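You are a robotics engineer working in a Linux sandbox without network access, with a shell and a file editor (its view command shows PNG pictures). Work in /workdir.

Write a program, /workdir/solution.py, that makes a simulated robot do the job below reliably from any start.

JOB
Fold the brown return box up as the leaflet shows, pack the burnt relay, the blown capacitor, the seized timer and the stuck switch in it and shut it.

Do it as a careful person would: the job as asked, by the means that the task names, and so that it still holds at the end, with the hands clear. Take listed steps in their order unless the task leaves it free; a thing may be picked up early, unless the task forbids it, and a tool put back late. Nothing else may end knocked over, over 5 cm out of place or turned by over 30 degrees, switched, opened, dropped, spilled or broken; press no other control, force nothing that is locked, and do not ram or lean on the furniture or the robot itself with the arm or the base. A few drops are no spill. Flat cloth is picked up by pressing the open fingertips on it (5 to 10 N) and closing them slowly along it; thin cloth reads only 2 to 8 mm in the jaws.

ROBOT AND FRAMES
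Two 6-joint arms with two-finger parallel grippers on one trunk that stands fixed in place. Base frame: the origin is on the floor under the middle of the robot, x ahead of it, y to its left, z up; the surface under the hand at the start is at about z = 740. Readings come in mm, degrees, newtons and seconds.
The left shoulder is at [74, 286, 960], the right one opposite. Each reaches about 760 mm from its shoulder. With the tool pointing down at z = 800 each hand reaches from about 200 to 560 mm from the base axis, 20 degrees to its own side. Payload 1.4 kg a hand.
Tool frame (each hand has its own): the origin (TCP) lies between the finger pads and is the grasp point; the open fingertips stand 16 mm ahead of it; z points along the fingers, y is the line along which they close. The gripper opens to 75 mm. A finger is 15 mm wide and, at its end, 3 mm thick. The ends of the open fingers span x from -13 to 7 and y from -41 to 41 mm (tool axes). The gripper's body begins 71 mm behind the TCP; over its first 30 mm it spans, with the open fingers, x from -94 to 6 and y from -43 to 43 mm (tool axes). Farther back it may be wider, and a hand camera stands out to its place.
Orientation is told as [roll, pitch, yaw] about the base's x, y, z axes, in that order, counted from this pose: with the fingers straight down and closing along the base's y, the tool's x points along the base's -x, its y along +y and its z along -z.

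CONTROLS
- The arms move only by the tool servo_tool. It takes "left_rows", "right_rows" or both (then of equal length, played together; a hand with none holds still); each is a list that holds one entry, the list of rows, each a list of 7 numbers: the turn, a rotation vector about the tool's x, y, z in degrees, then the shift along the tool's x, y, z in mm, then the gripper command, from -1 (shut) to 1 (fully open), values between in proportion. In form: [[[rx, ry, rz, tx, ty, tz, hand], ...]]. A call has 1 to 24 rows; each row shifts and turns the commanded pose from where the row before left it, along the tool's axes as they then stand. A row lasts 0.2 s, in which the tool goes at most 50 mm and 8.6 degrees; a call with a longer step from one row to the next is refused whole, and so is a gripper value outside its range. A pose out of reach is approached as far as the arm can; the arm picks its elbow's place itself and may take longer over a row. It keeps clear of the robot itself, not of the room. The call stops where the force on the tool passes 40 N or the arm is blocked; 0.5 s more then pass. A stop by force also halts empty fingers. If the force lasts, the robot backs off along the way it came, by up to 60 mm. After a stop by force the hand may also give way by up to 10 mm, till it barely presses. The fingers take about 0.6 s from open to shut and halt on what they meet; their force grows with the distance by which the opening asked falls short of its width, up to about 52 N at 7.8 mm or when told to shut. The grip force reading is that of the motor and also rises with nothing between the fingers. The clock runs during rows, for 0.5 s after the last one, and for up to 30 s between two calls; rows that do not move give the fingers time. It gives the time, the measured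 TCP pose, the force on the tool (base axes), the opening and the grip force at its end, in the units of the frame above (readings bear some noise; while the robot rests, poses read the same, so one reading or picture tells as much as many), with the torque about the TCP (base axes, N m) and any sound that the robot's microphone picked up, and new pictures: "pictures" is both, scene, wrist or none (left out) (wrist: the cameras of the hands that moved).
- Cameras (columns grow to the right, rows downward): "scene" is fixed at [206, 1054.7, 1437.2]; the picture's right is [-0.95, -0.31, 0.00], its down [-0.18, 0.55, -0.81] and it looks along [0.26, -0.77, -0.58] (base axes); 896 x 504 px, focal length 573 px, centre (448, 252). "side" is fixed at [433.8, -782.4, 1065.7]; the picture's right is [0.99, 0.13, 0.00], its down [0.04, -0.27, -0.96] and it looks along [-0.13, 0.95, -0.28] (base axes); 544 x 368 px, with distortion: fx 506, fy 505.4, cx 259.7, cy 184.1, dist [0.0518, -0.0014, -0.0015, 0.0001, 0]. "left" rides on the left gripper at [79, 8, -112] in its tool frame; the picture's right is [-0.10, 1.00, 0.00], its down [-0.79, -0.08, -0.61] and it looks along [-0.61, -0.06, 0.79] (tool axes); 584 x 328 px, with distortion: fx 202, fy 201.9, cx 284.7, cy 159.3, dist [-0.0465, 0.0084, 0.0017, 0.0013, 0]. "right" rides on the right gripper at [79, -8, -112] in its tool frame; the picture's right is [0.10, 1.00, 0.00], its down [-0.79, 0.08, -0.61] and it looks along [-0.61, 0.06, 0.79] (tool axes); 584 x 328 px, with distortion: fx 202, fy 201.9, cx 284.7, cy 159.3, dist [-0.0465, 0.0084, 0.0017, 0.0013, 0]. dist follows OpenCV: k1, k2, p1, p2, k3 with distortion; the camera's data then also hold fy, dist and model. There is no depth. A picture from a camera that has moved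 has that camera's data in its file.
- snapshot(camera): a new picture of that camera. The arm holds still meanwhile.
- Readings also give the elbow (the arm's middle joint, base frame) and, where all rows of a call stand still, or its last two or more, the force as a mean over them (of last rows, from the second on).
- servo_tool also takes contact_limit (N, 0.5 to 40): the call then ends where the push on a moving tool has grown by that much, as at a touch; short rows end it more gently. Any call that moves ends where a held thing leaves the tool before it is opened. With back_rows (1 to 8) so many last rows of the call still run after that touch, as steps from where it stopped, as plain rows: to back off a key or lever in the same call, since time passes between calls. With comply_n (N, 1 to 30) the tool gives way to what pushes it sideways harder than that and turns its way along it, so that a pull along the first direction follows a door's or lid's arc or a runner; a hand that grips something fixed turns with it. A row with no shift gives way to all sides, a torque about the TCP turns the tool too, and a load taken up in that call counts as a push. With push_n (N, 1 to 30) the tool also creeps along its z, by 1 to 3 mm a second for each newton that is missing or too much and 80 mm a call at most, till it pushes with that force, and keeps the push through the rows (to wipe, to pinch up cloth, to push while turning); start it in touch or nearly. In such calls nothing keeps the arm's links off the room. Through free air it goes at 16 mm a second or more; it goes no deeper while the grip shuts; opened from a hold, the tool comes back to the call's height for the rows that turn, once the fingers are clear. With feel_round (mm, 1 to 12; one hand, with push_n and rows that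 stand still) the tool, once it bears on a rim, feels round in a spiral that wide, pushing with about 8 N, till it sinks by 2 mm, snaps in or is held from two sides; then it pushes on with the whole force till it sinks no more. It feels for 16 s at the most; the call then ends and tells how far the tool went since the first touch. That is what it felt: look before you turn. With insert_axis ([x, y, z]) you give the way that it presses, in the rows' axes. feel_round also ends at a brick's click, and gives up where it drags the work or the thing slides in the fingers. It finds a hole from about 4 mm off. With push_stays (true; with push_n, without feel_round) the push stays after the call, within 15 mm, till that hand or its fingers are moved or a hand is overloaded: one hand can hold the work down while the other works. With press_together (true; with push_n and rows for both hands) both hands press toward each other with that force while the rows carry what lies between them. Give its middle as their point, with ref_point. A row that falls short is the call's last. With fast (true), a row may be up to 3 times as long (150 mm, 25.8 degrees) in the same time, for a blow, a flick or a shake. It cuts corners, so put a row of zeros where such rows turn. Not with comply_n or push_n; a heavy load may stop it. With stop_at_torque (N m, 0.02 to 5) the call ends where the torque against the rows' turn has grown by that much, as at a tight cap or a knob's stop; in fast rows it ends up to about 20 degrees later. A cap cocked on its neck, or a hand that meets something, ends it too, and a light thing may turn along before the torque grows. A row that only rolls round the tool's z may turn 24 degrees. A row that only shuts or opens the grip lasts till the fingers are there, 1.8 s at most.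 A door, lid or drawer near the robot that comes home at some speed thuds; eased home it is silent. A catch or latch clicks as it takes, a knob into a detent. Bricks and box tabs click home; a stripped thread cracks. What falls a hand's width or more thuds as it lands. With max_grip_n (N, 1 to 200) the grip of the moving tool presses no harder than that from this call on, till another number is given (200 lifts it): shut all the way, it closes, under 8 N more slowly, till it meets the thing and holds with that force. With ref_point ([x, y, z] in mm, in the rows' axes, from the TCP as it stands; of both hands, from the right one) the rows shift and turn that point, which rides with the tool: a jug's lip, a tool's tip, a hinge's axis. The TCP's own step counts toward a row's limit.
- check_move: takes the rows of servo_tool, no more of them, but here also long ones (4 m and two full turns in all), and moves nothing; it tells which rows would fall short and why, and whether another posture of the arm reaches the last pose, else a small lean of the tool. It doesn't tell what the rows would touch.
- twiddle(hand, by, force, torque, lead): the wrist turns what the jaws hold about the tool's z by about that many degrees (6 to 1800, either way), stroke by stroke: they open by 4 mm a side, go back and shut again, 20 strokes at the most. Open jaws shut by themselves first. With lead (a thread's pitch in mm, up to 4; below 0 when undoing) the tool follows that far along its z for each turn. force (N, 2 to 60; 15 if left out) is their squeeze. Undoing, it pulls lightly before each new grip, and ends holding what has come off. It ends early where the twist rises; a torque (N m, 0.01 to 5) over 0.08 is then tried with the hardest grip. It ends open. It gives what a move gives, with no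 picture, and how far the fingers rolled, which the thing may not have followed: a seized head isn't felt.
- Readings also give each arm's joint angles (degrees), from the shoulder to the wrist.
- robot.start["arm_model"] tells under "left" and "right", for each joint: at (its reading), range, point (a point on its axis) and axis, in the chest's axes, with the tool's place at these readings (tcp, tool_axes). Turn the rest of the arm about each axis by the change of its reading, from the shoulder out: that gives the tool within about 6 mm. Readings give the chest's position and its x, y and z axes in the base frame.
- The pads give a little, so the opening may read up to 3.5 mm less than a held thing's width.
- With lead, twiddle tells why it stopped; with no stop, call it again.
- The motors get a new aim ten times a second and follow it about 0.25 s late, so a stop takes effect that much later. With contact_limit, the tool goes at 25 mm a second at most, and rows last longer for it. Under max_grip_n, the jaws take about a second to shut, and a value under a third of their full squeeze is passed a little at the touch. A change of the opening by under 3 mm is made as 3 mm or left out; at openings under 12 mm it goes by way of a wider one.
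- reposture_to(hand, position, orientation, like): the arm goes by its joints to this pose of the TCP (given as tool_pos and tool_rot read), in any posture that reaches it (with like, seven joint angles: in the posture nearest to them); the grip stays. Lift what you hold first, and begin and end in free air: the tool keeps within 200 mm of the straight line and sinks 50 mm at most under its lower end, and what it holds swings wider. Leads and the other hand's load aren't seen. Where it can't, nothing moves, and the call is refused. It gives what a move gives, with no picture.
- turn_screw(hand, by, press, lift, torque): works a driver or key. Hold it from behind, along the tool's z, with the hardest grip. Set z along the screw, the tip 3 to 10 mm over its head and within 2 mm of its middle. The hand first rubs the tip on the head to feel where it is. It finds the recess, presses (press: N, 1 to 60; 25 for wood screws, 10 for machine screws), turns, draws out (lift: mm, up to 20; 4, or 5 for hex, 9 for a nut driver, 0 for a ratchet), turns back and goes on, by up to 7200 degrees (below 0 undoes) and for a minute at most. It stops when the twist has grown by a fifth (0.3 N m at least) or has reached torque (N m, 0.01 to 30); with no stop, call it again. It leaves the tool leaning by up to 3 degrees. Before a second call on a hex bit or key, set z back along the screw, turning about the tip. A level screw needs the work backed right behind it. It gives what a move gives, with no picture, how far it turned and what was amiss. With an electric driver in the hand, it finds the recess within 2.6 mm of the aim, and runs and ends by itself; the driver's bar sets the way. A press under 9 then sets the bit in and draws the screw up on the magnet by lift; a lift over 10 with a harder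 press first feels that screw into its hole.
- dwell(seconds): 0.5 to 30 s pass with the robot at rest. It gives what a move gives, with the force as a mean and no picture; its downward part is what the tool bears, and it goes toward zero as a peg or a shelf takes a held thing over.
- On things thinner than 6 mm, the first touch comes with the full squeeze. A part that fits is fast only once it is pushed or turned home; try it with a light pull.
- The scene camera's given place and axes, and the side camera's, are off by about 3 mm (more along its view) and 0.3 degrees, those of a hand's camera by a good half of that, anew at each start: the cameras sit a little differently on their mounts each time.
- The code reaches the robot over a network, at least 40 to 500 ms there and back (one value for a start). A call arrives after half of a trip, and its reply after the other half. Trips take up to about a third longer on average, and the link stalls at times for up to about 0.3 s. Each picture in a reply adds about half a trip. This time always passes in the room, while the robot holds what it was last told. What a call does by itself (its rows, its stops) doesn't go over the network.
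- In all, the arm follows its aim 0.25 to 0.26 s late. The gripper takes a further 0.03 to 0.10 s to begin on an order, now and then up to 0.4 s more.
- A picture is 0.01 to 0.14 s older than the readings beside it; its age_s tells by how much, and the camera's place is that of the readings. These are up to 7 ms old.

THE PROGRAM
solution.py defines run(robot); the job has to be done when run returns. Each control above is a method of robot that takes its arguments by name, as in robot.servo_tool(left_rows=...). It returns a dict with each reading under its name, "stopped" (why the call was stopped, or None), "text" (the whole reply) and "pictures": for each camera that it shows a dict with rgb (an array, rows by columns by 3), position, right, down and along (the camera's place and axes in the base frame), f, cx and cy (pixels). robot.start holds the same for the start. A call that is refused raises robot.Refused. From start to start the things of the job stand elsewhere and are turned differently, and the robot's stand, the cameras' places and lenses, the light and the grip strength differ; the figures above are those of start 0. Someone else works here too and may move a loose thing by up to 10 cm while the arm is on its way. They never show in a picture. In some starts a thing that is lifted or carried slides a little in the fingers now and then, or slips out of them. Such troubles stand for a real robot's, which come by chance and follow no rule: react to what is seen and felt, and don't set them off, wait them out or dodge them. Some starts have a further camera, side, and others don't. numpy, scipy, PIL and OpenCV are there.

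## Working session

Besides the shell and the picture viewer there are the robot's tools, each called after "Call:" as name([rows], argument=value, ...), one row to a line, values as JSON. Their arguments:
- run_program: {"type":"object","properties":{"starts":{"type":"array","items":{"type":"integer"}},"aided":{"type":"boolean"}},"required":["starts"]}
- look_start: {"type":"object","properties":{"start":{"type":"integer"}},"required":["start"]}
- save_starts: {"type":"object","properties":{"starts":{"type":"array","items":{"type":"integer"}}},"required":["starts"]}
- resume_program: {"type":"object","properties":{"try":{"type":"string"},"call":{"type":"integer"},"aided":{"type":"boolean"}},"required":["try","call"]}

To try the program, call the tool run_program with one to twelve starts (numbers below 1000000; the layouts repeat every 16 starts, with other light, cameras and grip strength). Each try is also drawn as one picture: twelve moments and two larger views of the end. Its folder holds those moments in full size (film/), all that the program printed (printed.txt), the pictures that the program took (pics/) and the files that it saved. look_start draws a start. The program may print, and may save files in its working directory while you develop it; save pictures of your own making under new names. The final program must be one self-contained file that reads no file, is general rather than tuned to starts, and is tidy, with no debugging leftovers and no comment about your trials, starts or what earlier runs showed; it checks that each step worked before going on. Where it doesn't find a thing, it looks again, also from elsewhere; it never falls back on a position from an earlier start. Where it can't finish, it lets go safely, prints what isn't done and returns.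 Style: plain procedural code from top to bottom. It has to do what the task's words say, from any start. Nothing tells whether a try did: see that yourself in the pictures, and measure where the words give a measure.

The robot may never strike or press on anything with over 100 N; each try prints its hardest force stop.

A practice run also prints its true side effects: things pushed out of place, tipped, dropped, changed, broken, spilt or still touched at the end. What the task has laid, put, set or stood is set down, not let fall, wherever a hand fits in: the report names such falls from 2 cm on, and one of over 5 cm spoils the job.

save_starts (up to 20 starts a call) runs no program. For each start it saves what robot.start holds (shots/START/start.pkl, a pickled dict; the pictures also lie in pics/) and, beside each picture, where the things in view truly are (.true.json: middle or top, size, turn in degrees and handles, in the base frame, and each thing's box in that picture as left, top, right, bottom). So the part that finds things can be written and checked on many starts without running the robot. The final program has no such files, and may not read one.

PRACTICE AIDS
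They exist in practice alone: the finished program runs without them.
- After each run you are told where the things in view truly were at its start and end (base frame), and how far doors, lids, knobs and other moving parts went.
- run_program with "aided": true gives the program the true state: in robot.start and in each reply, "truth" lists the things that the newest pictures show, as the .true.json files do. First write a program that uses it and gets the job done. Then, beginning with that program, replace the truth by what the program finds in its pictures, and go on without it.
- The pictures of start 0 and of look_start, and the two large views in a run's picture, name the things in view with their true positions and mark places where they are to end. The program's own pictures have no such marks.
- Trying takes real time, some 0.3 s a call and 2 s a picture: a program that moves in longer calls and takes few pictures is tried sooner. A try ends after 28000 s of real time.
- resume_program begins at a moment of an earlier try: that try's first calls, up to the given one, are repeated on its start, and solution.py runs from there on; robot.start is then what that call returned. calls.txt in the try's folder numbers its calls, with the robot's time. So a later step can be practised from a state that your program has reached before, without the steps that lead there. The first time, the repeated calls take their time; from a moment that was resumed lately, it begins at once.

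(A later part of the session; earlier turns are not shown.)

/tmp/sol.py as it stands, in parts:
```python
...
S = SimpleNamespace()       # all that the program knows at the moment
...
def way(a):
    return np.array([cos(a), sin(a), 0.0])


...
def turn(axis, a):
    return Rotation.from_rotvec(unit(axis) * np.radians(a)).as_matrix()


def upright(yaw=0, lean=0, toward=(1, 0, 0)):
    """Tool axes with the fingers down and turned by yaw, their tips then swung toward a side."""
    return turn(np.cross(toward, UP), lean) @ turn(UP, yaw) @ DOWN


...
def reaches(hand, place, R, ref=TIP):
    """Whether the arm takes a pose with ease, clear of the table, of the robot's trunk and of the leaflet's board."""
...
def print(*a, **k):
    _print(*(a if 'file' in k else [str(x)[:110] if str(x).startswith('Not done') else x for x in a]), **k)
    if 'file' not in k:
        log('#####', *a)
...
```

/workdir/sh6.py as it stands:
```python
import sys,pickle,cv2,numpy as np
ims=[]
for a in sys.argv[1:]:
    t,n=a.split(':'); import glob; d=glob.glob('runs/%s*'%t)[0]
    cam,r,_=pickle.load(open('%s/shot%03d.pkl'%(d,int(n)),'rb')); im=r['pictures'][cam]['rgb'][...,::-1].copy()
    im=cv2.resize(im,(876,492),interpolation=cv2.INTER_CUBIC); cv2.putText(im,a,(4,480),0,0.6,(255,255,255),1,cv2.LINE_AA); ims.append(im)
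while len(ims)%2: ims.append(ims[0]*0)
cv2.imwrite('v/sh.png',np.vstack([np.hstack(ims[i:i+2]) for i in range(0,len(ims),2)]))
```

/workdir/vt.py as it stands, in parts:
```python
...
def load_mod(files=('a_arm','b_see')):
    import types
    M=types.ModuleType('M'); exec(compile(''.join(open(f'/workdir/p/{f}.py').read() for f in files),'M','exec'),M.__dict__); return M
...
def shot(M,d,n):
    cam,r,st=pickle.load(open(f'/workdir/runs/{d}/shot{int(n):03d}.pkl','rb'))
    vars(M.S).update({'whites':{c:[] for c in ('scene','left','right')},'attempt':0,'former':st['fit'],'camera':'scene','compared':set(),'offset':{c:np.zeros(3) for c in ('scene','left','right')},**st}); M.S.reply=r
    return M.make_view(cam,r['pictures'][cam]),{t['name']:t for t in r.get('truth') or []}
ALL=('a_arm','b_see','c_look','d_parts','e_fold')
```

```bash
cd /workdir; cat mp.py | head -30; ls runs/074_start227/pics | tail -14
```

```text
import sys,glob,cv2,numpy as np
d=sorted(glob.glob('/workdir/runs/%s*/'%(sys.argv[1] if sys.argv[1]!='-' else '[0-9]')))[-1]
ims=[]
for n in sys.argv[2:]:
    f=sorted(glob.glob(d+'pics/*%s*.png'%n))[0]; im=cv2.resize(cv2.imread(f),(584,328)); cv2.putText(im,f.split('/')[-1],(4,320),0,0.5,(255,255,255),1,cv2.LINE_AA); ims.append(im)
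while len(ims)%2: ims.append(ims[0]*0)
cv2.imwrite('/workdir/v/mp.png',np.vstack([np.hstack(ims[i:i+2]) for i in range(0,len(ims),2)]))
500_left.json
500_left.png
500_right.json
500_right.png
501_left.json
501_left.png
501_right.json
501_right.png
502_right.json
502_right.png
503_left.json
503_left.png
503_right.json
503_right.png
```

```bash
cd /workdir; ls runs/074_start227/pics | grep right.png | tail -12; python3 mp.py 074_start227 496_r 497_r 498_r 499_r 500_r 499_l
```

```text
490_right.png
491_right.png
492_right.png
493_right.png
495_right.png
496_right.png
498_right.png
499_right.png
500_right.png
501_right.png
502_right.png
503_right.pngTraceback (most recent call last):
  File "/workdir/mp.py", line 5, in <module>
    f=sorted(glob.glob(d+'pics/*%s*.png'%n))[0]; im=cv2.resize(cv2.imread(f),(584,328)); cv2.putText(im,f.split('/')[-1],(4,320),0,0.5,(255,255,255),1,cv2.LINE_AA); ims.append(im)
      ~~~~~~~~~~~~~~~~~~~~~~~~~~~~~~~~~~~~~~^^^
IndexError: list index out of range
```

```bash
cd /workdir; python3 mp.py 074_start227 496_r 498_r 499_r 500_r 501_r 502_r
```

```text
(no output)
```

View /workdir/v/mp.png

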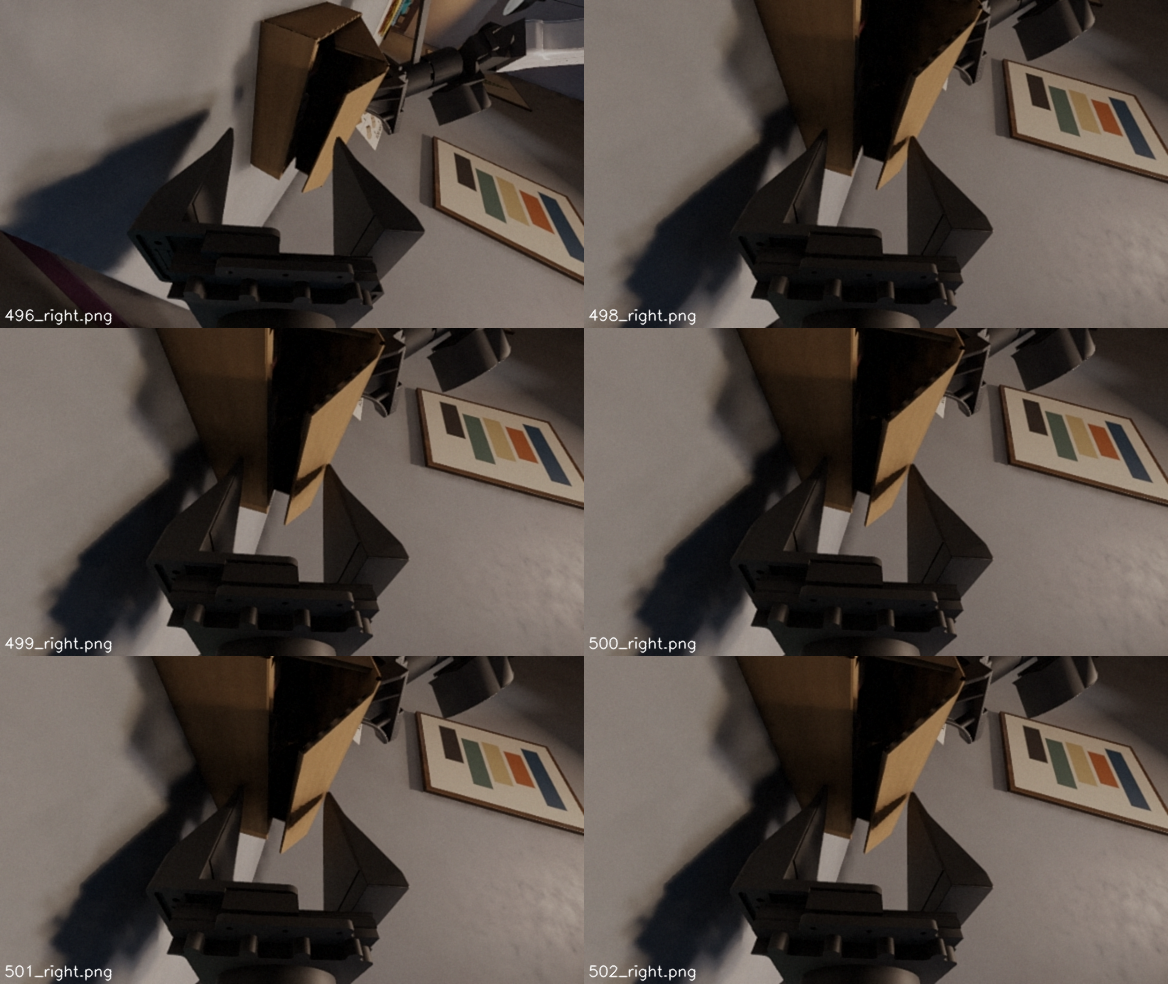

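```bash
cd /workdir; grep -E "PARTS|SPOTS|####|take_part>grip|put_down>release|draw_into" runs/074_start226/log.txt | cut -c1-250 | sed -E 's/^([0-9]+) +[0-9]+\/[0-9]+/\1/' | head -48
```

```text
##### fault flap
        SPOTS (326,-189) (269,-100) (398,-248) (480,-134) | TRUE rel(273,-108,750,-148,0) cap(329,-195,750,-169,0) tim(500,-142,751,125,0) swi(399,-243,750,108,0)
        PARTS rel(271,-110,-148) cap(327,-197,-170) | TRUE rel(273,-108,750,-148,0) cap(329,-195,750,-169,0) tim(500,-142,751,125,0) swi(399,-243,750,108,0)
        PARTS rel(271,-114,-145) | TRUE rel(273,-108,750,-148,0) cap(329,-195,750,-169,0) tim(500,-142,751,125,0) swi(399,-243,750,108,0)
7 take_part>grip r1 R(284,-81,1) e(2,-5,7) F(-0,-2,10) o40 
        PARTS rel(629,-470,184) | TRUE rel(273,-108,750,-148,0) cap(329,-195,750,-169,0) tim(500,-142,751,125,0) swi(399,-243,750,108,0)
        PARTS | TRUE rel(273,-108,750,-148,0) cap(329,-195,750,-169,0) tim(500,-142,751,125,0) swi(399,-243,750,108,0)
        PARTS tim(496,-140,123) | TRUE rel(273,-108,750,-148,0) cap(329,-195,750,-169,0) tim(500,-142,751,125,0) swi(399,-243,750,108,0)
        PARTS tim(497,-140,124) | TRUE rel(273,-108,750,-148,0) cap(329,-195,750,-169,0) tim(500,-142,751,125,0) swi(399,-243,750,108,0)
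21 take_part>grip r1 R(301,150,2) e(1,1,8) F(-0,-0,1) o44 
        PARTS tim(519,-183,105) | TRUE rel(273,-108,750,-148,0) cap(329,-195,750,-169,0) tim(500,-142,751,125,0) swi(399,-243,750,108,0)
        PARTS tim(519,-183,106) | TRUE rel(273,-108,750,-148,0) cap(329,-195,750,-169,0) tim(500,-142,751,125,0) swi(399,-243,750,108,0)
30 take_part>grip r1 R(340,172,2) e(1,1,8) F(0,4,3) o44 
34 put_down>release r5 R(488,286,57) e(0,-1,-4) F(0,-1,-1) o60 
        PARTS cap(328,-196,-170) | TRUE rel(273,-108,750,-148,0) cap(329,-195,750,-169,0) tim(500,-142,751,125,0) swi(399,-243,750,108,0)
        PARTS cap(328,-197,-170) | TRUE rel(273,-108,750,-148,0) cap(329,-195,750,-169,0) tim(500,-142,751,125,0) swi(399,-243,750,108,0)
40 take_part>grip r1 R(360,-14,-1) e(-3,2,5) F(-1,-1,6) o34 
44 put_down>release r5 R(413,283,55) e(-1,-2,-4) F(1,-4,-2) o50 
        PARTS swi(399,-247,108) | TRUE rel(273,-108,750,-148,0) cap(329,-195,750,-169,0) tim(500,-142,751,125,0) swi(399,-243,750,108,0)
        PARTS swi(400,-248,109) | TRUE rel(273,-108,750,-148,0) cap(329,-195,750,-169,0) tim(500,-142,751,125,0) swi(399,-243,750,108,0)
50 take_part>grip r1 R(412,58,-0) e(-0,-1,5) F(-1,-1,1) o26 
54 put_down>release r5 R(489,206,57) e(-0,-1,-3) F(-1,-1,-0) o42 
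        PARTS tim(623,-336,362) | TRUE rel(273,-108,750,-148,0) cap(329,-195,750,-169,0) tim(500,-142,751,125,0) swi(399,-243,750,108,0)
        SPOTS (623,-264) (635,-333) (551,-334) | TRUE rel(273,-108,750,-148,0) cap(329,-195,750,-169,0) tim(500,-142,751,125,0) swi(399,-243,750,108,0)
        SPOTS (547,-334) (612,-345) (628,-263) | TRUE rel(273,-108,750,-148,0) cap(329,-195,750,-169,0) tim(500,-142,751,125,0) swi(399,-243,750,108,0)
        SPOTS (542,-331) (607,-341) (618,-251) | TRUE rel(273,-108,750,-148,0) cap(329,-195,750,-169,0) tim(500,-142,751,125,0) swi(399,-243,750,108,0)
        SPOTS (623,-264) (635,-333) (551,-333) (629,-447) | TRUE rel(273,-108,750,-148,0) cap(329,-195,750,-169,0) tim(500,-142,751,125,0) swi(399,-243,750,108,0)
        PARTS tim(624,-337,358) | TRUE rel(273,-108,750,-148,0) cap(329,-195,750,-169,0) tim(500,-142,751,125,0) swi(399,-243,750,108,0)
        SPOTS (547,-334) (611,-345) (628,-262) (473,-456) | TRUE rel(273,-108,750,-148,0) cap(329,-195,750,-169,0) tim(500,-142,751,125,0) swi(399,-243,750,108,0)
        PARTS swi(547,-333,359) | TRUE rel(273,-108,750,-148,0) cap(329,-195,750,-169,0) tim(500,-142,751,125,0) swi(399,-243,750,108,0)
        SPOTS (544,-329) (607,-340) (618,-249) | TRUE rel(273,-108,750,-148,0) cap(329,-195,750,-169,0) tim(500,-142,751,125,0) swi(399,-243,750,108,0)
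        SPOTS (622,-264) (635,-333) (550,-334) | TRUE rel(273,-108,750,-148,0) cap(329,-195,750,-169,0) tim(500,-142,751,125,0) swi(399,-243,750,108,0)
        SPOTS (547,-335) (611,-345) (628,-262) (475,-456) | TRUE rel(273,-108,750,-148,0) cap(329,-195,750,-169,0) tim(500,-142,751,125,0) swi(399,-243,750,108,0)
        PARTS swi(548,-333,180) | TRUE rel(273,-108,750,-148,0) cap(329,-195,750,-169,0) tim(500,-142,751,125,0) swi(399,-243,750,108,0)
        SPOTS (544,-329) (607,-340) (618,-250) | TRUE rel(273,-108,750,-148,0) cap(329,-195,750,-169,0) tim(500,-142,751,125,0) swi(399,-243,750,108,0)
        SPOTS (623,-264) (635,-333) (551,-334) | TRUE rel(273,-108,750,-148,0) cap(329,-195,750,-169,0) tim(500,-142,751,125,0) swi(399,-243,750,108,0)
        SPOTS (547,-335) (611,-345) (628,-262) (476,-456) | TRUE rel(273,-108,750,-148,0) cap(329,-195,750,-169,0) tim(500,-142,751,125,0) swi(399,-243,750,108,0)
        PARTS swi(547,-333,-179) | TRUE rel(273,-108,750,-148,0) cap(329,-195,750,-169,0) tim(500,-142,751,125,0) swi(399,-243,750,108,0)
        SPOTS (544,-329) (607,-340) (619,-249) | TRUE rel(273,-108,750,-148,0) cap(329,-195,750,-169,0) tim(500,-142,751,125,0) swi(399,-243,750,108,0)
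        SPOTS (623,-264) (635,-333) (550,-333) | TRUE rel(273,-108,750,-148,0) cap(329,-195,750,-169,0) tim(500,-142,751,125,0) swi(399,-243,750,108,0)
        SPOTS (547,-335) (611,-345) (627,-262) | TRUE rel(273,-108,750,-148,0) cap(329,-195,750,-169,0) tim(500,-142,751,125,0) swi(399,-243,750,108,0)
        SPOTS (543,-330) (607,-341) (618,-250) | TRUE rel(273,-108,750,-148,0) cap(329,-195,750,-169,0) tim(500,-142,751,125,0) swi(399,-243,750,108,0)
        SPOTS (622,-263) (635,-333) (551,-337) (579,-452) | TRUE rel(273,-108,750,-148,0) cap(329,-195,750,-169,0) tim(500,-142,751,125,0) swi(399,-243,750,108,0)
        PARTS swi(550,-334,-180) tim(624,-336,359) | TRUE rel(273,-108,750,-148,0) cap(329,-195,750,-169,0) tim(500,-142,751,125,0) swi(399,-243,750,108,0)
        SPOTS (547,-334) (611,-344) (627,-262) | TRUE rel(273,-108,750,-148,0) cap(329,-195,750,-169,0) tim(500,-142,751,125,0) swi(399,-243,750,108,0)
        SPOTS (544,-330) (607,-341) (618,-250) | TRUE rel(273,-108,750,-148,0) cap(329,-195,750,-169,0) tim(500,-142,751,125,0) swi(399,-243,750,108,0)
##### Trouble when trying to clear the table: only 3 of the parts were found.
        SPOTS (623,-264) (635,-333) (550,-336) (573,-452) | TRUE rel(273,-108,750,-148,0) cap(329,-195,750,-169,0) tim(500,-142,751,125,0) swi(399,-243,750,108,0)
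```

```bash
cd /workdir; sed -n 1,48p runs/074_start226/log.txt | cut -c1-330 | sed -E 's/^([0-9]+) +[0-9]+\/[0-9]+/\1/; s/TRUE .*//' | sed -n 10,48p; ls runs/074_start226/pics | head -12
```

```text
4 take_part>go r17 R(277,-78,44) e(-0,-1,1) F(1,0,1) o75 
5     park_parts>take_part right 
        PARTS rel(271,-114,-145) | 
6 park_parts>take_part r7 R(280,-77,2) e(-2,-1,8) F(-0,-3,7) o68 
7 take_part>grip r1 R(284,-81,1) e(2,-5,7) F(-0,-2,10) o40 
8 take_part>carry r2 R(284,-79,38) e(2,-3,-4) F(1,-2,-1) o40 
9 put_down>carry r24 R(277,49,50) e(-149,-198,3) F(-1,1,-0) o24  
      !! ['stopped in row 8 (right hand): the held thing left the tool; the commanded pose is now the measured one']
10 carry>grip r1 R(277,49,50) e(-0,-0,-0) F(1,-1,-1) o12 
11 put_down>carry r21 R(485,284,32) e(-3,2,5) F(0,4,-1) o0 
12 inspect>go r2 R(485,278,89) e(1,-2,-4) F(0,1,-0) o74 
13     park_parts>inspect right 
        PARTS rel(629,-470,184) | 
14 take_part>go r6 R(622,298,47) e(1,0,3) F(-0,2,1) o74 
15     park_parts>take_part right 
        PARTS | 
16 inspect>go r15 R(292,132,94) e(-1,-1,0) F(3,-4,-1) o74 
17     park_parts>inspect right 
        PARTS tim(496,-140,123) | 
18 take_part>go r17 R(295,149,46) e(-2,1,3) F(-1,1,1) o74 
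19     park_parts>take_part right 
        PARTS tim(497,-140,124) | 
20 park_parts>take_part r7 R(299,151,2) e(-1,2,8) F(0,-1,4) o74 
21 take_part>grip r1 R(301,150,2) e(1,1,8) F(-0,-0,1) o44 
22 take_part>carry r2 R(300,148,37) e(2,-1,-5) F(1,-6,-0) o44 
23 put_down>carry r24 R(373,202,48) e(-114,-80,20) F(0,-6,-0) o17  
      !! ['stopped in row 7 (right hand): the held thing left the tool; the commanded pose is now the measured one']
24 carry>grip r1 R(372,202,48) e(-1,-0,0) F(-1,2,-0) o0 
25 inspect>go r14 R(373,202,92) e(2,-0,-2) F(-0,1,1) o75 
26     park_parts>inspect right 
        PARTS tim(519,-183,105) | 
27 take_part>go r15 R(341,175,49) e(1,2,6) F(0,0,0) o75 
28     park_parts>take_part right 
        PARTS tim(519,-183,106) | 
29 park_parts>take_part r7 R(340,174,2) e(1,3,8) F(1,-1,4) o72 
30 take_part>grip r1 R(340,172,2) e(1,1,8) F(0,4,3) o44 
31 take_part>carry r2 R(340,171,37) e(0,-2,-5) F(1,-3,-1) o44 
32 put_down>carry r17 R(487,282,27) e(-0,-1,-0) F(-0,-7,-1) o44 
33 park_parts>put_down r6 R(488,287,1) e(0,3,11) F(-0,4,3) o44 
000_left.json
000_left.png
000_right.json
000_right.png
000_scene.json
000_scene.png
000_side.json
000_side.png
004_right.json
004_right.png
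007_right.json
007_right.png
```

```bash
cd /workdir; grep -E "PARTS|SPOTS|####|take_part>grip|put_down>release|draw_into|!!" runs/074_start231/log.txt | cut -c1-250 | sed -E 's/^([0-9]+) +[0-9]+\/[0-9]+/\1/; s/\| TRUE .*//' | head -40
```

```text
##### fault flap
        SPOTS (257,-6) (185,106) (342,-131) (495,-12) 
        PARTS tim(265,4,172) swi(188,116,51) 
        PARTS tim(261,1,172) 
7 take_part>grip r1 R(-115,-227,2) e(-6,1,9) F(-0,-2,8) o54 
12 put_down>release r5 R(273,-539,55) e(-1,-1,-6) F(-5,-0,-1) o70 
        PARTS rel(333,-132,178) 
        PARTS rel(339,-133,176) 
18 take_part>grip r1 R(-20,-348,1) e(4,6,7) F(-2,-0,5) o32 
22 put_down>release r5 R(267,-468,56) e(-1,-2,-5) F(-1,-0,-1) o48 
        PARTS cap(486,4,24) 
        PARTS cap(488,2,19) 
29 take_part>grip r1 R(118,-207,2) e(3,5,8) F(-1,1,2) o34 
33 put_down>release r5 R(193,-545,55) e(-1,-2,-5) F(3,-0,-1) o50 
        PARTS swi(176,113,59) 
38 draw_into_reach>go r12 L(-200,-119,56) e(1,-0,2) F(1,0,2) o75 
39     take_part>draw_into_reach left TRUE  box(387,219,741,87 t0)
        PARTS swi(182,87,60) 
40 take_part>draw_into_reach r8 L(-189,-146,17) e(-3,-1,9) F(-1,1,4) o0 
41 take_part>draw_into_reach r12 L(-118,-246,6) e(2,0,2) F(-2,1,0) o0 
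42 take_part>draw_into_reach r4 L(-118,-243,62) e(-1,2,-4) F(-0,-0,-2) o0 
        PARTS 
        SPOTS (186,96) (619,-264) (541,-352) (613,-332) 
        PARTS swi(177,114,234) 
55 draw_into_reach>go r12 L(-198,-120,56) e(2,-1,1) F(1,0,0) o75 
56     take_part>draw_into_reach left TRUE  box(387,219,741,87 t0)
        PARTS swi(182,87,234) 
57 take_part>draw_into_reach r8 L(-190,-145,18) e(-3,-1,10) F(-1,1,6) o0 
58 take_part>draw_into_reach r12 L(-146,-257,7) e(2,1,1) F(-3,2,0) o0 
59 take_part>draw_into_reach r4 L(-147,-256,64) e(-1,1,-3) F(-0,1,-1) o0 
        PARTS 
        SPOTS (542,-351) (614,-332) (622,-280) 
        SPOTS (188,109) (543,-344) (181,-415) (608,-323) (622,-258) 
        PARTS swi(175,114,55) 
77 draw_into_reach>go r12 L(-200,-120,56) e(2,-1,2) F(0,-1,-0) o75 
78     take_part>draw_into_reach left TRUE  box(387,219,741,87 t0)
        PARTS swi(182,88,59) 
79 take_part>draw_into_reach r8 L(-188,-144,18) e(-2,-0,10) F(1,0,1) o0 
80 take_part>draw_into_reach r12 L(-117,-243,5) e(3,1,1) F(-2,2,0) o0 
81 take_part>draw_into_reach r4 L(-117,-242,62) e(-0,1,-4) F(-0,0,-1) o0 
```

```bash
cd /workdir; python3 sh6.py 074_start226:13 074_start226:15 074_start226:17 074_start226:26; ls runs/074_start226/ runs/074_start226/film | grep -v shot | head -30; grep -n "^9 \|^10 \|^11 " runs/074_start226/calls.txt | cut -c1-200
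```

```text
runs/074_start226/:
calls.txt
film
film.png
log.txt
pics
printed.txt
solution.py
state00.pkl
state01.pkl

runs/074_start226/film:
00_0s.png
01_165s.png
02_268s.png
03_415s.png
04_522s.png
05_605s.png
06_641s.png
07_706s.png
08_772s.png
09_820s.png
10_839s.png
11_864s.png
9:9 27.3 s servo_tool
10:10 28.1 s servo_tool
11:11 33.0 s servo_tool
```

View /workdir/v/sh.png

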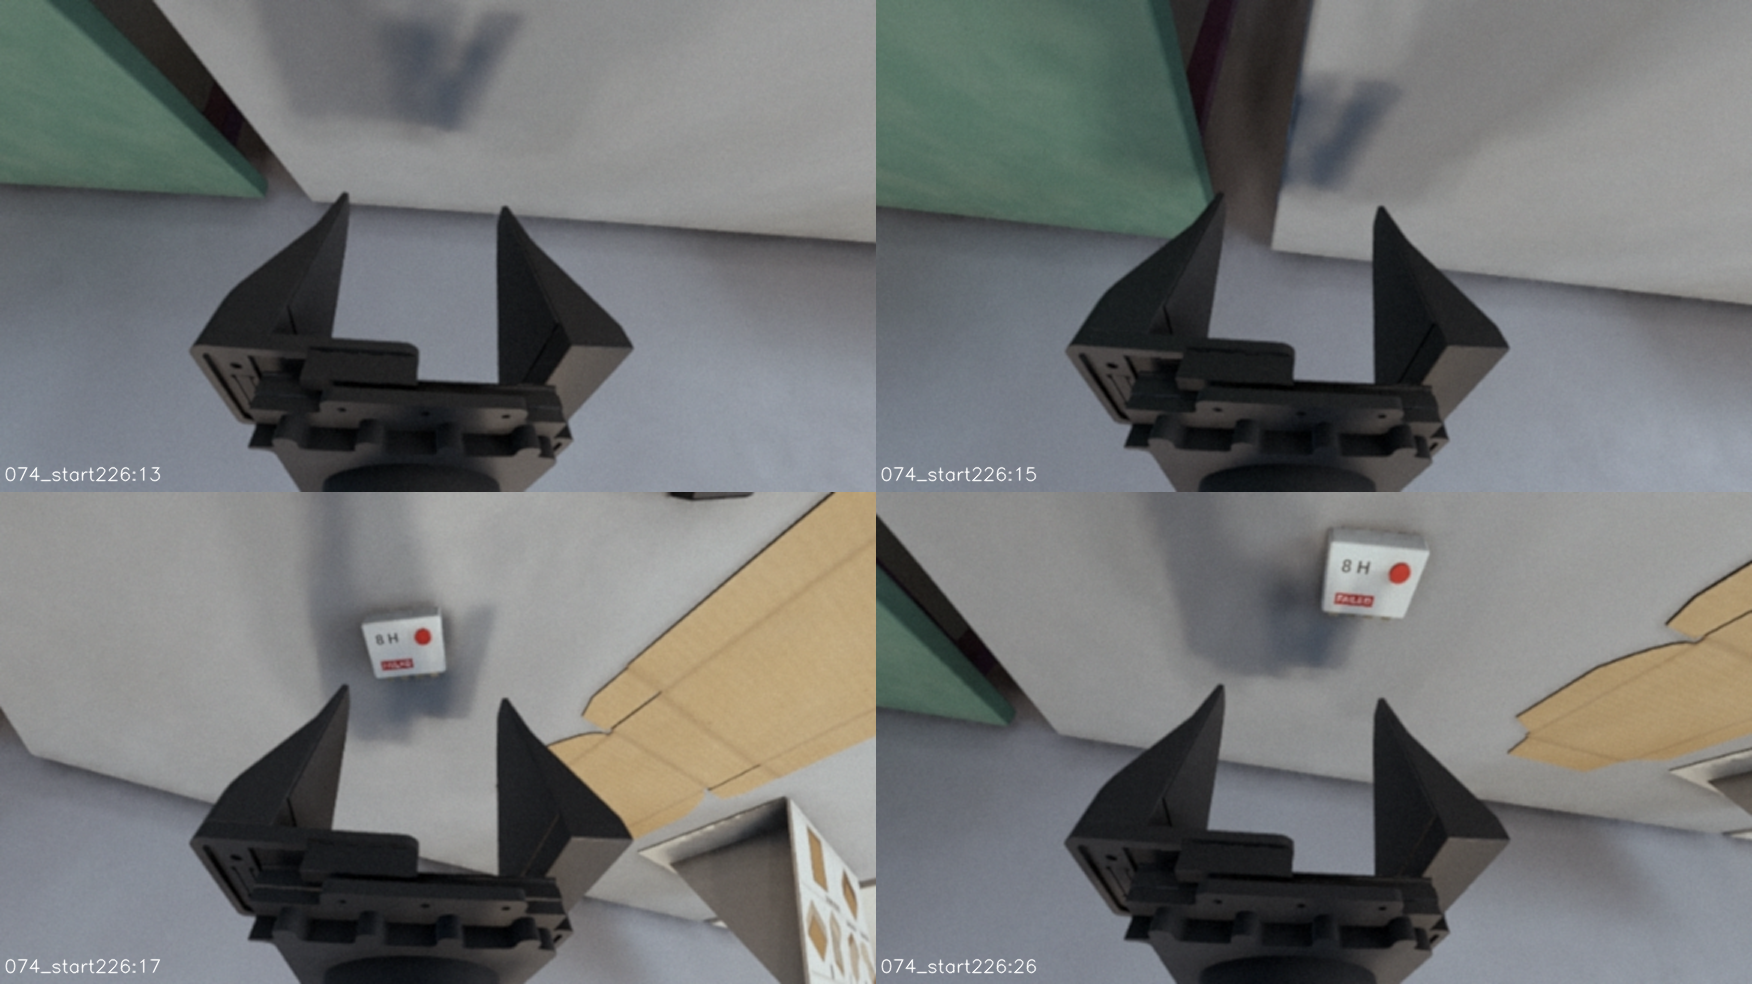

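View /workdir/runs/074_start226/film.png

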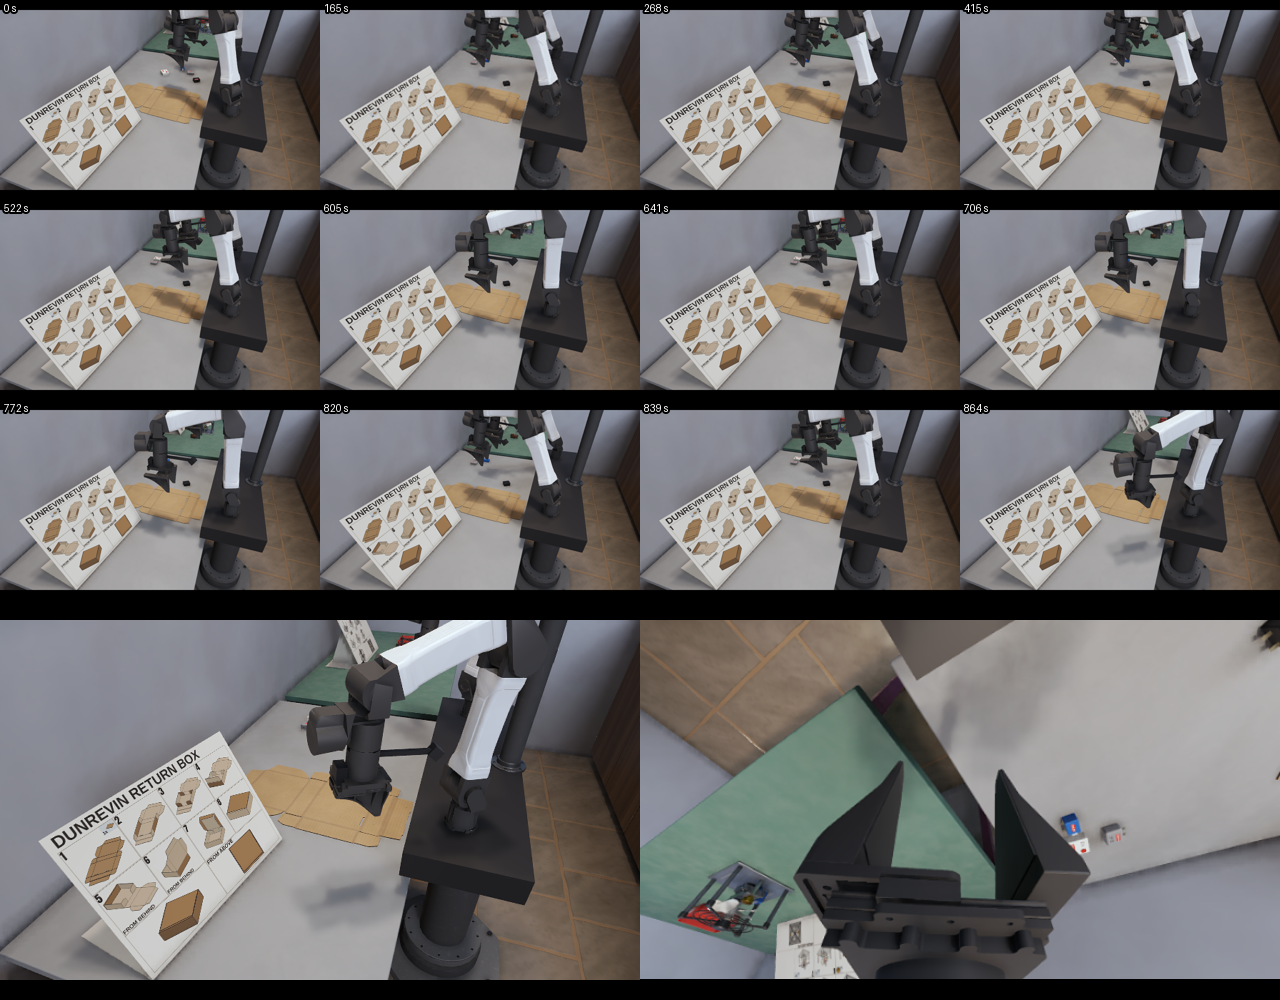

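```bash
cd /workdir; grep -E "PARTS|####|take_part>grip|put_down>release|take_part>draw_into_reach r|!!" runs/074_start231/log.txt | cut -c1-250 | sed -E 's/^([0-9]+) +[0-9]+\/[0-9]+/\1/; s/\| TRUE .*//' | sed -n 36,135p | grep -v "r4 L" | grep -vE "^ +PARTS $" | tail -42; python3 sh6.py 074_start231:37 074_start231:39
```

```text
240 take_part>draw_into_reach r8 L(-184,-158,20) e(-2,-1,9) F(-0,1,6) o0 
241 take_part>draw_into_reach r12 L(-111,-259,10) e(3,0,2) F(-4,3,0) o0 
        PARTS swi(187,97,54) 
        PARTS swi(190,71,58) 
259 take_part>draw_into_reach r8 L(-183,-161,21) e(-2,0,9) F(-0,0,4) o0 
260 take_part>draw_into_reach r12 L(-111,-261,9) e(3,2,1) F(-2,2,0) o0 
        PARTS tim(640,-325,93) 
        PARTS swi(185,95,54) 
        PARTS swi(191,69,54) 
287 take_part>draw_into_reach r8 L(-182,-161,21) e(-0,-0,9) F(-1,0,4) o0 
288 take_part>draw_into_reach r12 L(-111,-261,10) e(3,2,1) F(-2,3,1) o0 
        PARTS swi(206,88,50) 
        PARTS swi(200,59,56) 
        PARTS swi(194,84,55) 
        PARTS swi(200,58,55) 
303 take_part>draw_into_reach r8 L(-172,-172,20) e(-1,-0,9) F(-1,1,5) o0 
304 take_part>draw_into_reach r12 L(-101,-273,8) e(3,1,1) F(-2,2,0) o0 
##### Trouble when trying to clear the table: only 3 of the parts were found.
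      !! ['left hand out of reach, approached as far as the arm can: row 5 (row 5: joint 4 at its end (1 is at the shoulder); short by 10.0 mm and 0.0 degrees)']
        PARTS swi(202,76,57) 
        PARTS swi(206,50,56) 
324 take_part>draw_into_reach r8 L(-167,-178,21) e(-2,1,10) F(-0,-0,4) o0 
325 take_part>draw_into_reach r12 L(-70,-260,8) e(3,1,1) F(-3,2,1) o0 
        PARTS swi(213,83,52) 
        PARTS swi(212,68,53) 
333 take_part>grip r1 R(-169,-159,4) e(4,-0,7) F(-0,0,3) o52 
        PARTS swi(204,77,236) 
        PARTS swi(214,69,56) 
340 take_part>grip r1 R(-169,-157,6) e(4,-0,8) F(-1,-1,1) o52 
        PARTS swi(206,79,57) 
        PARTS swi(217,72,51) 
347 take_part>grip r1 R(-164,-155,4) e(4,0,7) F(0,1,1) o52 
351 put_down>release r5 R(87,-388,61) e(2,0,-2) F(-3,-1,-1) o68 
        PARTS swi(448,-164,106) 
        PARTS swi(441,-170,106) 
357 take_part>grip r1 R(79,-388,1) e(2,-2,7) F(1,0,2) o26 
361 put_down>release r5 R(191,-475,58) e(1,-4,-3) F(-5,0,-0) o42 
      !! ['heard: click, click']
        PARTS rel(617,-257,-184) tim(611,-328,90) 
        PARTS rel(620,-258,-180) 
717 take_part>grip r1 R(227,-92,-0) e(6,-2,7) F(-2,-1,1) o32 
723 put_down>release r5 R(42,30,60) e(2,-2,-3) F(-0,0,-0) o48 Traceback (most recent call last):
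  File "/workdir/sh6.py", line 5, in <module>
    cam,r,_=pickle.load(open('%s/shot%03d.pkl'%(d,int(n)),'rb')); im=r['pictures'][cam]['rgb'][...,::-1].copy()
                        ~~~~^^^^^^^^^^^^^^^^^^^^^^^^^^^^^^^^^^^
FileNotFoundError: [Errno 2] No such file or directory: 'runs/074_start231/shot037.pkl'
```

View /workdir/v/sh.png

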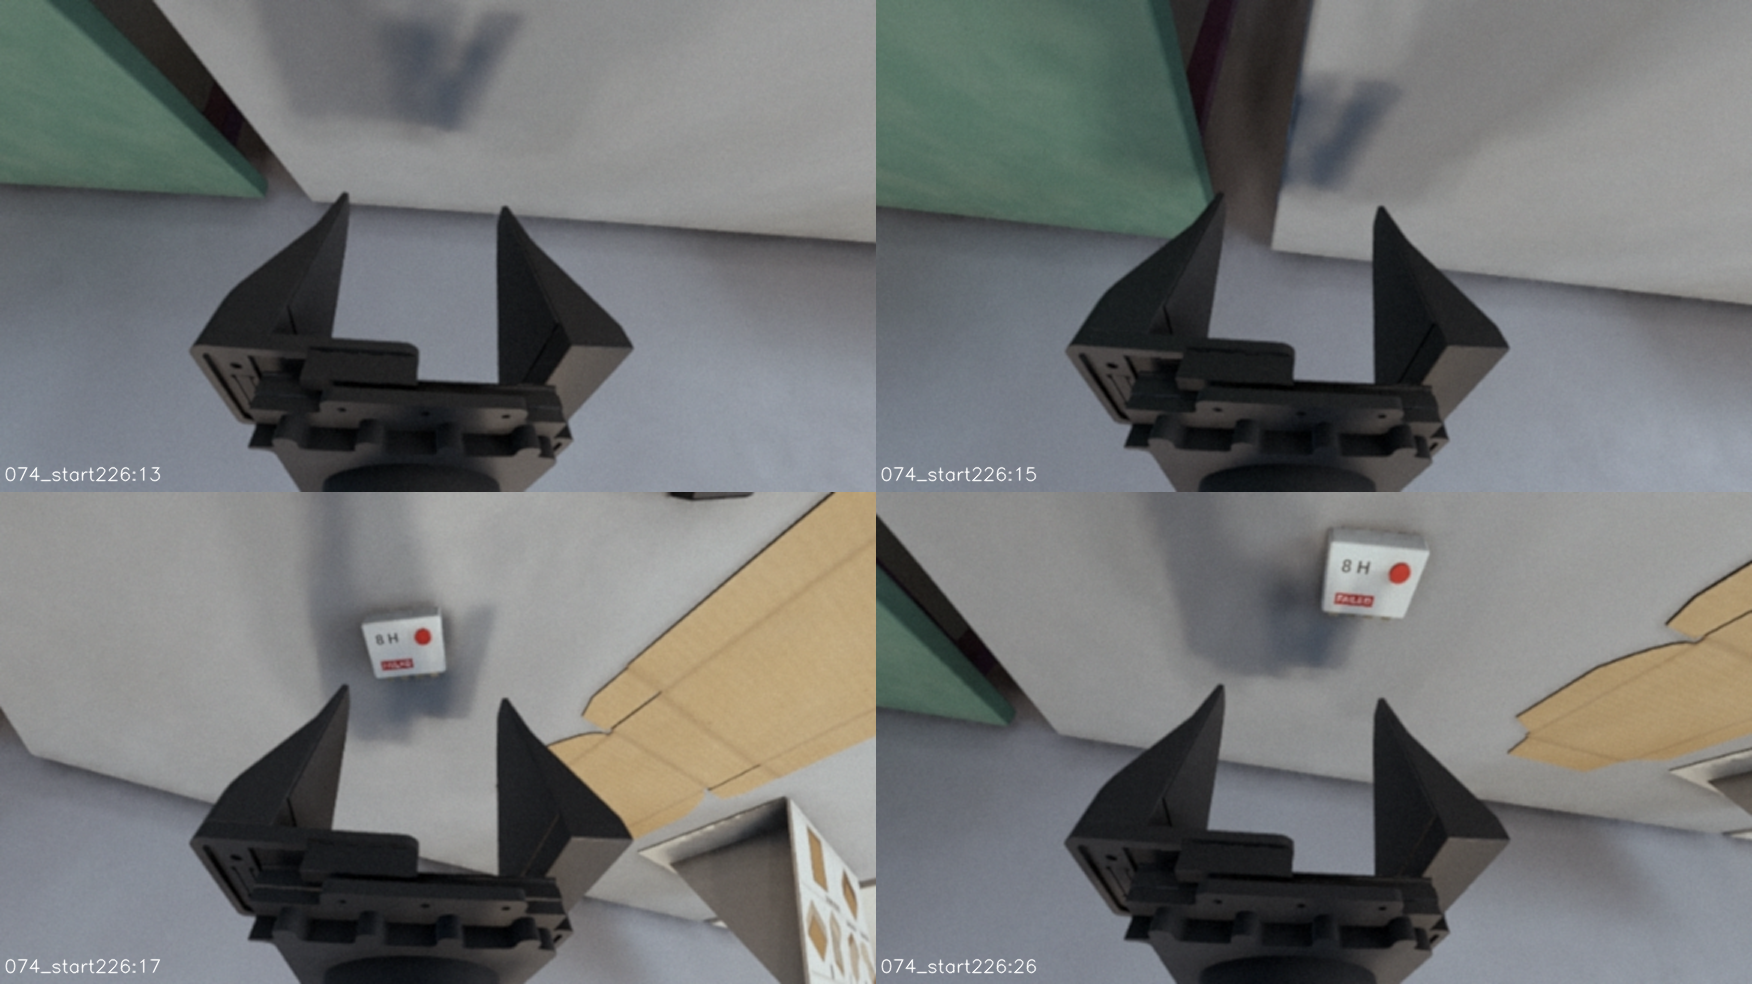

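```bash
cd /workdir; sed -n '/===== 16/,$p' runs/074_start229/log.txt | grep -E "PARTS|SPOTS|####|take_part>grip|put_down>release|draw_into|!!" | cut -c1-250 | sed -E 's/^([0-9]+) +[0-9]+\/[0-9]+/\1/; s/TRUE .*(tim\([^)]*\)).*/T \1/' | head -40;  sed -n '1,/===== 2/p' runs/074_start229/log.txt | grep -E "PARTS.*tim|put_down>release" | cut -c1-100 | tail
```

```text
        PARTS tim(625,-262,-177) swi(626,-340,182) | T tim(606,-263,751,179,0)
        PARTS rel(569,-264,359) | T tim(684,-263,751,178,0)
        PARTS swi(617,-338,183) tim(711,-257,-178) | T tim(687,-263,751,178,0)
        PARTS swi(623,-333,-178) cap(556,-336,-176) cap(559,-266,2) | T tim(687,-263,751,178,0)
457 take_part>grip r1 R(255,-166,9) e(5,-7,13) F(-7,-1,2) o26 
463 put_down>release r5 R(38,28,56) e(0,-4,-9) F(-0,0,-1) o42 
        PARTS cap(565,-262,1) rel(552,-334,178) | T tim(687,-263,751,178,0)
        PARTS cap(560,-263,359) rel(546,-335,178) | T tim(687,-263,751,178,0)
469 take_part>grip r1 R(181,-97,0) e(5,2,10) F(4,2,5) o34 
475 put_down>release r5 R(-39,25,56) e(-1,-6,-9) F(-1,-1,-2) o50 
        PARTS rel(547,-337,180) | T tim(687,-263,751,178,0)
        PARTS rel(542,-335,-180) | T tim(687,-263,751,178,0)
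482 take_part>grip r1 R(166,-179,1) e(6,-6,9) F(-4,-0,4) o32 
488 put_down>release r5 R(41,-30,59) e(1,-2,-8) F(3,1,-1) o48 
        PARTS swi(403,-123,166) rel(419,-183,176) cap(341,-120,357) | T tim(687,-263,751,178,0)
        PARTS rel(420,-187,176) swi(405,-127,171) cap(342,-124,357) | T tim(687,-263,751,178,0)
        PARTS swi(403,-124,166) rel(418,-184,177) cap(341,-121,357) | T tim(687,-263,751,178,0)
        SPOTS (221,-361) (405,-180) (692,-248) | T tim(687,-263,751,178,0)
        PARTS tim(726,-257,-178) | T tim(687,-263,751,178,0)
502 draw_into_reach>go r14 R(349,-85,62) e(4,-1,7) F(-3,-1,0) o75 
503     take_part>draw_into_reach right TRUE RS=91 RFe=90 RBe=88 WT=90 IW=89 FW=89 RW=94 BW=32 FL=51 LFe=90 box(386,-167,741,86 t0)
        PARTS par(691,-248,-6) | T tim(688,-263,751,178,0)
        PARTS tim(728,-256,-178) | T tim(688,-263,751,178,0)
506 draw_into_reach>go r14 R(350,-81,62) e(4,1,7) F(1,-0,0) o75 
507     take_part>draw_into_reach right TRUE RS=91 RFe=90 RBe=88 WT=90 IW=89 FW=89 RW=94 BW=32 FL=51 LFe=90 box(386,-167,741,86 t0)
        PARTS par(691,-252,-4) | T tim(690,-263,751,179,0)
        PARTS tim(730,-256,-178) | T tim(690,-264,751,179,0)
510 draw_into_reach>go r14 R(352,-82,61) e(3,1,6) F(-7,-1,1) o75 
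511     take_part>draw_into_reach right TRUE RS=91 RFe=90 RBe=88 WT=90 IW=89 FW=89 RW=94 BW=32 FL=51 LFe=90 box(386,-167,741,86 t0)
        PARTS par(695,-248,-3) | T tim(693,-263,751,179,0)
        PARTS tim(734,-255,-177) | T tim(693,-263,751,179,0)
514 draw_into_reach>go r14 R(356,-81,61) e(4,1,6) F(-8,-2,1) o75 
515     take_part>draw_into_reach right TRUE RS=91 RFe=90 RBe=88 WT=90 IW=89 FW=89 RW=94 BW=32 FL=51 LFe=90 box(386,-167,741,86 t0)
        PARTS par(698,-250,-3) | T tim(693,-264,751,180,0)
        PARTS tim(735,-256,-177) | T tim(693,-264,751,180,0)
518 draw_into_reach>go r14 R(357,-82,62) e(4,1,6) F(-1,0,1) o75 
519     take_part>draw_into_reach right TRUE RS=91 RFe=90 RBe=88 WT=90 IW=89 FW=89 RW=94 BW=32 FL=51 LFe=90 box(386,-167,741,86 t0)
        PARTS par(698,-248,-3) | T tim(694,-264,751,180,0)
        PARTS tim(737,-256,-176) | T tim(694,-264,751,180,0)
522 draw_into_reach>go r14 R(360,-81,63) e(4,1,7) F(2,1,-0) o75 
27 163/64 put_down>release r5 R(-361,-535,67) e(3,4,-4) F(-0,2,-1) o42 
        PARTS tim(364,91,-174) | TRUE rel(537,-138,750,-152,0) cap(316,-166,750,126,0) tim(361,60,75
        PARTS tim(365,86,-176) | TRUE rel(537,-138,750,-152,0) cap(316,-166,750,126,0) tim(361,60,75
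38 223/89 put_down>release r5 R(-303,-494,69) e(-1,3,-3) F(1,-1,-1) o60 
        PARTS rel(553,-122,-149) tim(635,-253,-179) | TRUE rel(537,-138,750,-152,0) cap(316,-166,750
        PARTS rel(548,-124,-148) | TRUE rel(537,-138,750,-152,0) cap(316,-166,750,126,0) tim(606,-26
49 275/109 put_down>release r5 R(-409,-472,60) e(-1,4,-5) F(-1,1,-1) o48 
        PARTS cap(323,-151,130) | TRUE rel(533,-333,750,177,0) cap(316,-166,750,126,0) tim(606,-263,
        PARTS cap(316,-149,134) | TRUE rel(533,-333,750,177,0) cap(316,-166,750,126,0) tim(606,-263,
60 345/135 put_down>release r5 R(-350,-434,64) e(-0,3,-4) F(-1,0,-0) o50 
```

```bash
cd /workdir; ls runs/074_start231/shot03* | tr '\n' ' '; python3 sh6.py 074_start231:39 074_start229:503 && python3 -c "
import cv2; im=cv2.imread('v/sh.png'); cv2.imwrite('v/sh.png',cv2.resize(im,None,fx=0.67,fy=0.67))"; sed -n '/^36 /,/^43 /p' runs/074_start231/log.txt | cut -c1-170; sed -n '/^498 /,/^505 /p' runs/074_start229/log.txt | cut -c1-170
```

```text
runs/074_start231/shot035.pkl runs/074_start231/shot039.pkl 36 204/81 rest>go r24 R(-42,-599,199) e(1,-0,-1) F(2,-0,0) o75 
37 207/82 rest>go r3 R(-129,-649,188) e(-0,-0,-1) F(2,-0,1) o63 
38 212/86 draw_into_reach>go r12 L(-200,-119,56) e(1,-0,2) F(1,0,2) o75 
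39     take_part>draw_into_reach left TRUE  box(387,219,741,87 t0)
        PARTS swi(182,87,60) | TRUE rel(617,-263,750,-174,0) cap(540,-336,750,6,0) tim(623,-336,751,96,0) swi(182,100,750,-120,0)
40 218/88 take_part>draw_into_reach r8 L(-189,-146,17) e(-3,-1,9) F(-1,1,4) o0 
41 225/91 take_part>draw_into_reach r12 L(-118,-246,6) e(2,0,2) F(-2,1,0) o0 
42 228/93 take_part>draw_into_reach r4 L(-118,-243,62) e(-1,2,-4) F(-0,-0,-2) o0 
43 236/97 rest>go r20 L(-179,189,188) e(2,-0,-1) F(2,1,0) o0 
498     pack>survey scene TRUE FL=51 LW=93 LS=91 WT=90 LBe=87 LFe=90 IW=89 FW=89 BW=32 box(386,-167,741,86 t0)
499 3422/1033 rest>go r9 L(-199,568,199) e(-4,-2,9) F(-1,-2,-2) o45 
        SPOTS (221,-361) (405,-180) (692,-248) | TRUE rel(418,-196,753,175,0) cap(341,-133,753,-4,0) tim(687,-263,751,178,0) swi(399,-135,753,169,0)
500 3430/1037 inspect>go r14 R(239,-83,96) e(2,3,1) F(0,0,1) o75 
501     pack>inspect right TRUE RS=91 RFe=90 RBe=88 WT=90 IW=89 FW=89 RW=94 BW=32 LFe=90 LS=91 box(386,-167,741,86 t0)
        PARTS tim(726,-257,-178) | TRUE rel(418,-196,753,175,0) cap(341,-133,753,-4,0) tim(687,-263,751,178,0) swi(399,-135,753,169,0)
502 3445/1042 draw_into_reach>go r14 R(349,-85,62) e(4,-1,7) F(-3,-1,0) o75 
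503     take_part>draw_into_reach right TRUE RS=91 RFe=90 RBe=88 WT=90 IW=89 FW=89 RW=94 BW=32 FL=51 LFe=90 box(386,-167,741,86 t0)
        PARTS par(691,-248,-6) | TRUE rel(418,-196,753,175,0) cap(341,-133,753,-4,0) tim(688,-263,751,178,0) swi(399,-135,753,169,0)
504 3453/1046 inspect>go r16 R(240,-93,92) e(2,3,-3) F(2,-1,0) o75 
505     pack>inspect right TRUE RS=91 RFe=90 WT=90 RBe=88 IW=89 FW=89 RW=94 LFe=90 BW=32 LS=91 box(386,-167,741,86 t0)
```

View /workdir/v/sh.png

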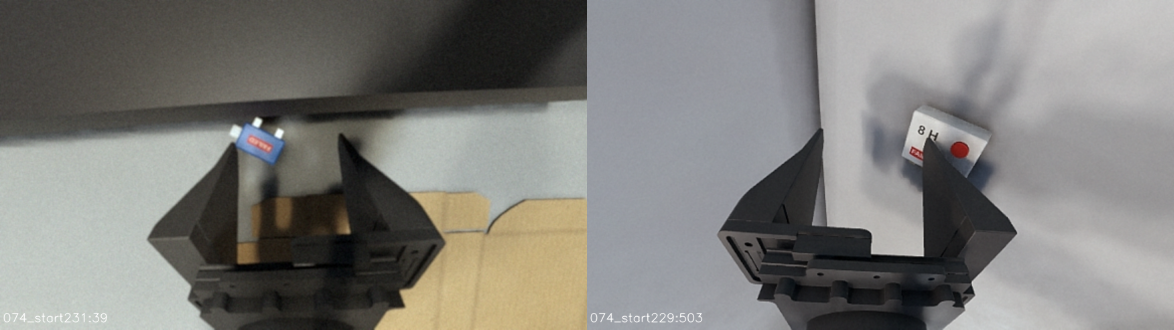

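```bash
cd /workdir; cat > t56.py <<'EOF'
from vt import *
import itertools,sys
from types import SimpleNamespace as NS
M=load_mod(ALL); S=M.S
view,T=shot(M,'074_start231',39); S.margin=10
def picks(place,yaw,skews,rolls=(0,)):
    out=[]
    for hand,q,sk,pitch,roll in itertools.product(M.HANDS,(0,180,90,270),skews,range(-25,46,5),rolls):
        a=yaw+q+sk; R=M.turn(M.way(a),roll)@M.upright(a,pitch,M.way(a))
        if all(M.reaches(hand,place+z*M.UP,R,M.GRASP) for z in (12,62)): return '%s%d/%d/%d'%(hand[0],sk,pitch,roll)
    return '-'
for x,y in [(176,113),(182,100),(182,87),(170,0),(180,-100),(200,0),(170,-180),(160,-250),(690,-260),(710,-260),(730,-260),(720,-330),(700,-150),(700,0),(660,50)]:
    t=time.time()
    p=np.array([x,y,740.])
    print(x,y,*[' '.join(picks(p,a,sk) for a in (0,22,45,67))+' |' for sk in ((0,),(0,-25,25))],'%.0f'%(time.time()-t))
EOF
python3 t56.py
```

```text
176 113 - - - - | - - - - | 0
182 100 l0/-25/0 - - - | l0/-25/0 l-25/-25/0 - l25/-25/0 | 0
182 87 l0/-25/0 - - - | l0/-25/0 l-25/-25/0 - l25/-25/0 | 0
170 0 - - - - | - - - - | 0
180 -100 l0/-25/0 - - - | l0/-25/0 l-25/-25/0 - l25/-25/0 | 0
200 0 l0/-25/0 l0/-25/0 - l0/-25/0 | l0/-25/0 l0/-25/0 l-25/-25/0 l0/-25/0 | 0
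170 -180 - - - - | - - - - | 0
160 -250 - - - - | - - - - | 0
690 -260 r0/40/0 r0/40/0 - r0/45/0 | r0/40/0 r0/40/0 r-25/40/0 r0/45/0 | 13
710 -260 r0/45/0 r0/45/0 - - | r0/45/0 r0/45/0 r-25/45/0 r25/45/0 | 14
730 -260 - - - - | - - - - | 19
720 -330 r0/45/0 - - - | r0/45/0 r-25/45/0 - r25/45/0 | 15
700 -150 r0/45/0 r0/45/0 - - | r0/45/0 r0/45/0 r-25/45/0 r25/45/0 | 12
700 0 - - - - | - - - - | 19
660 50 l0/45/0 - l0/45/0 l0/45/0 | l0/45/0 l-25/45/0 l0/45/0 l0/45/0 | 6
```

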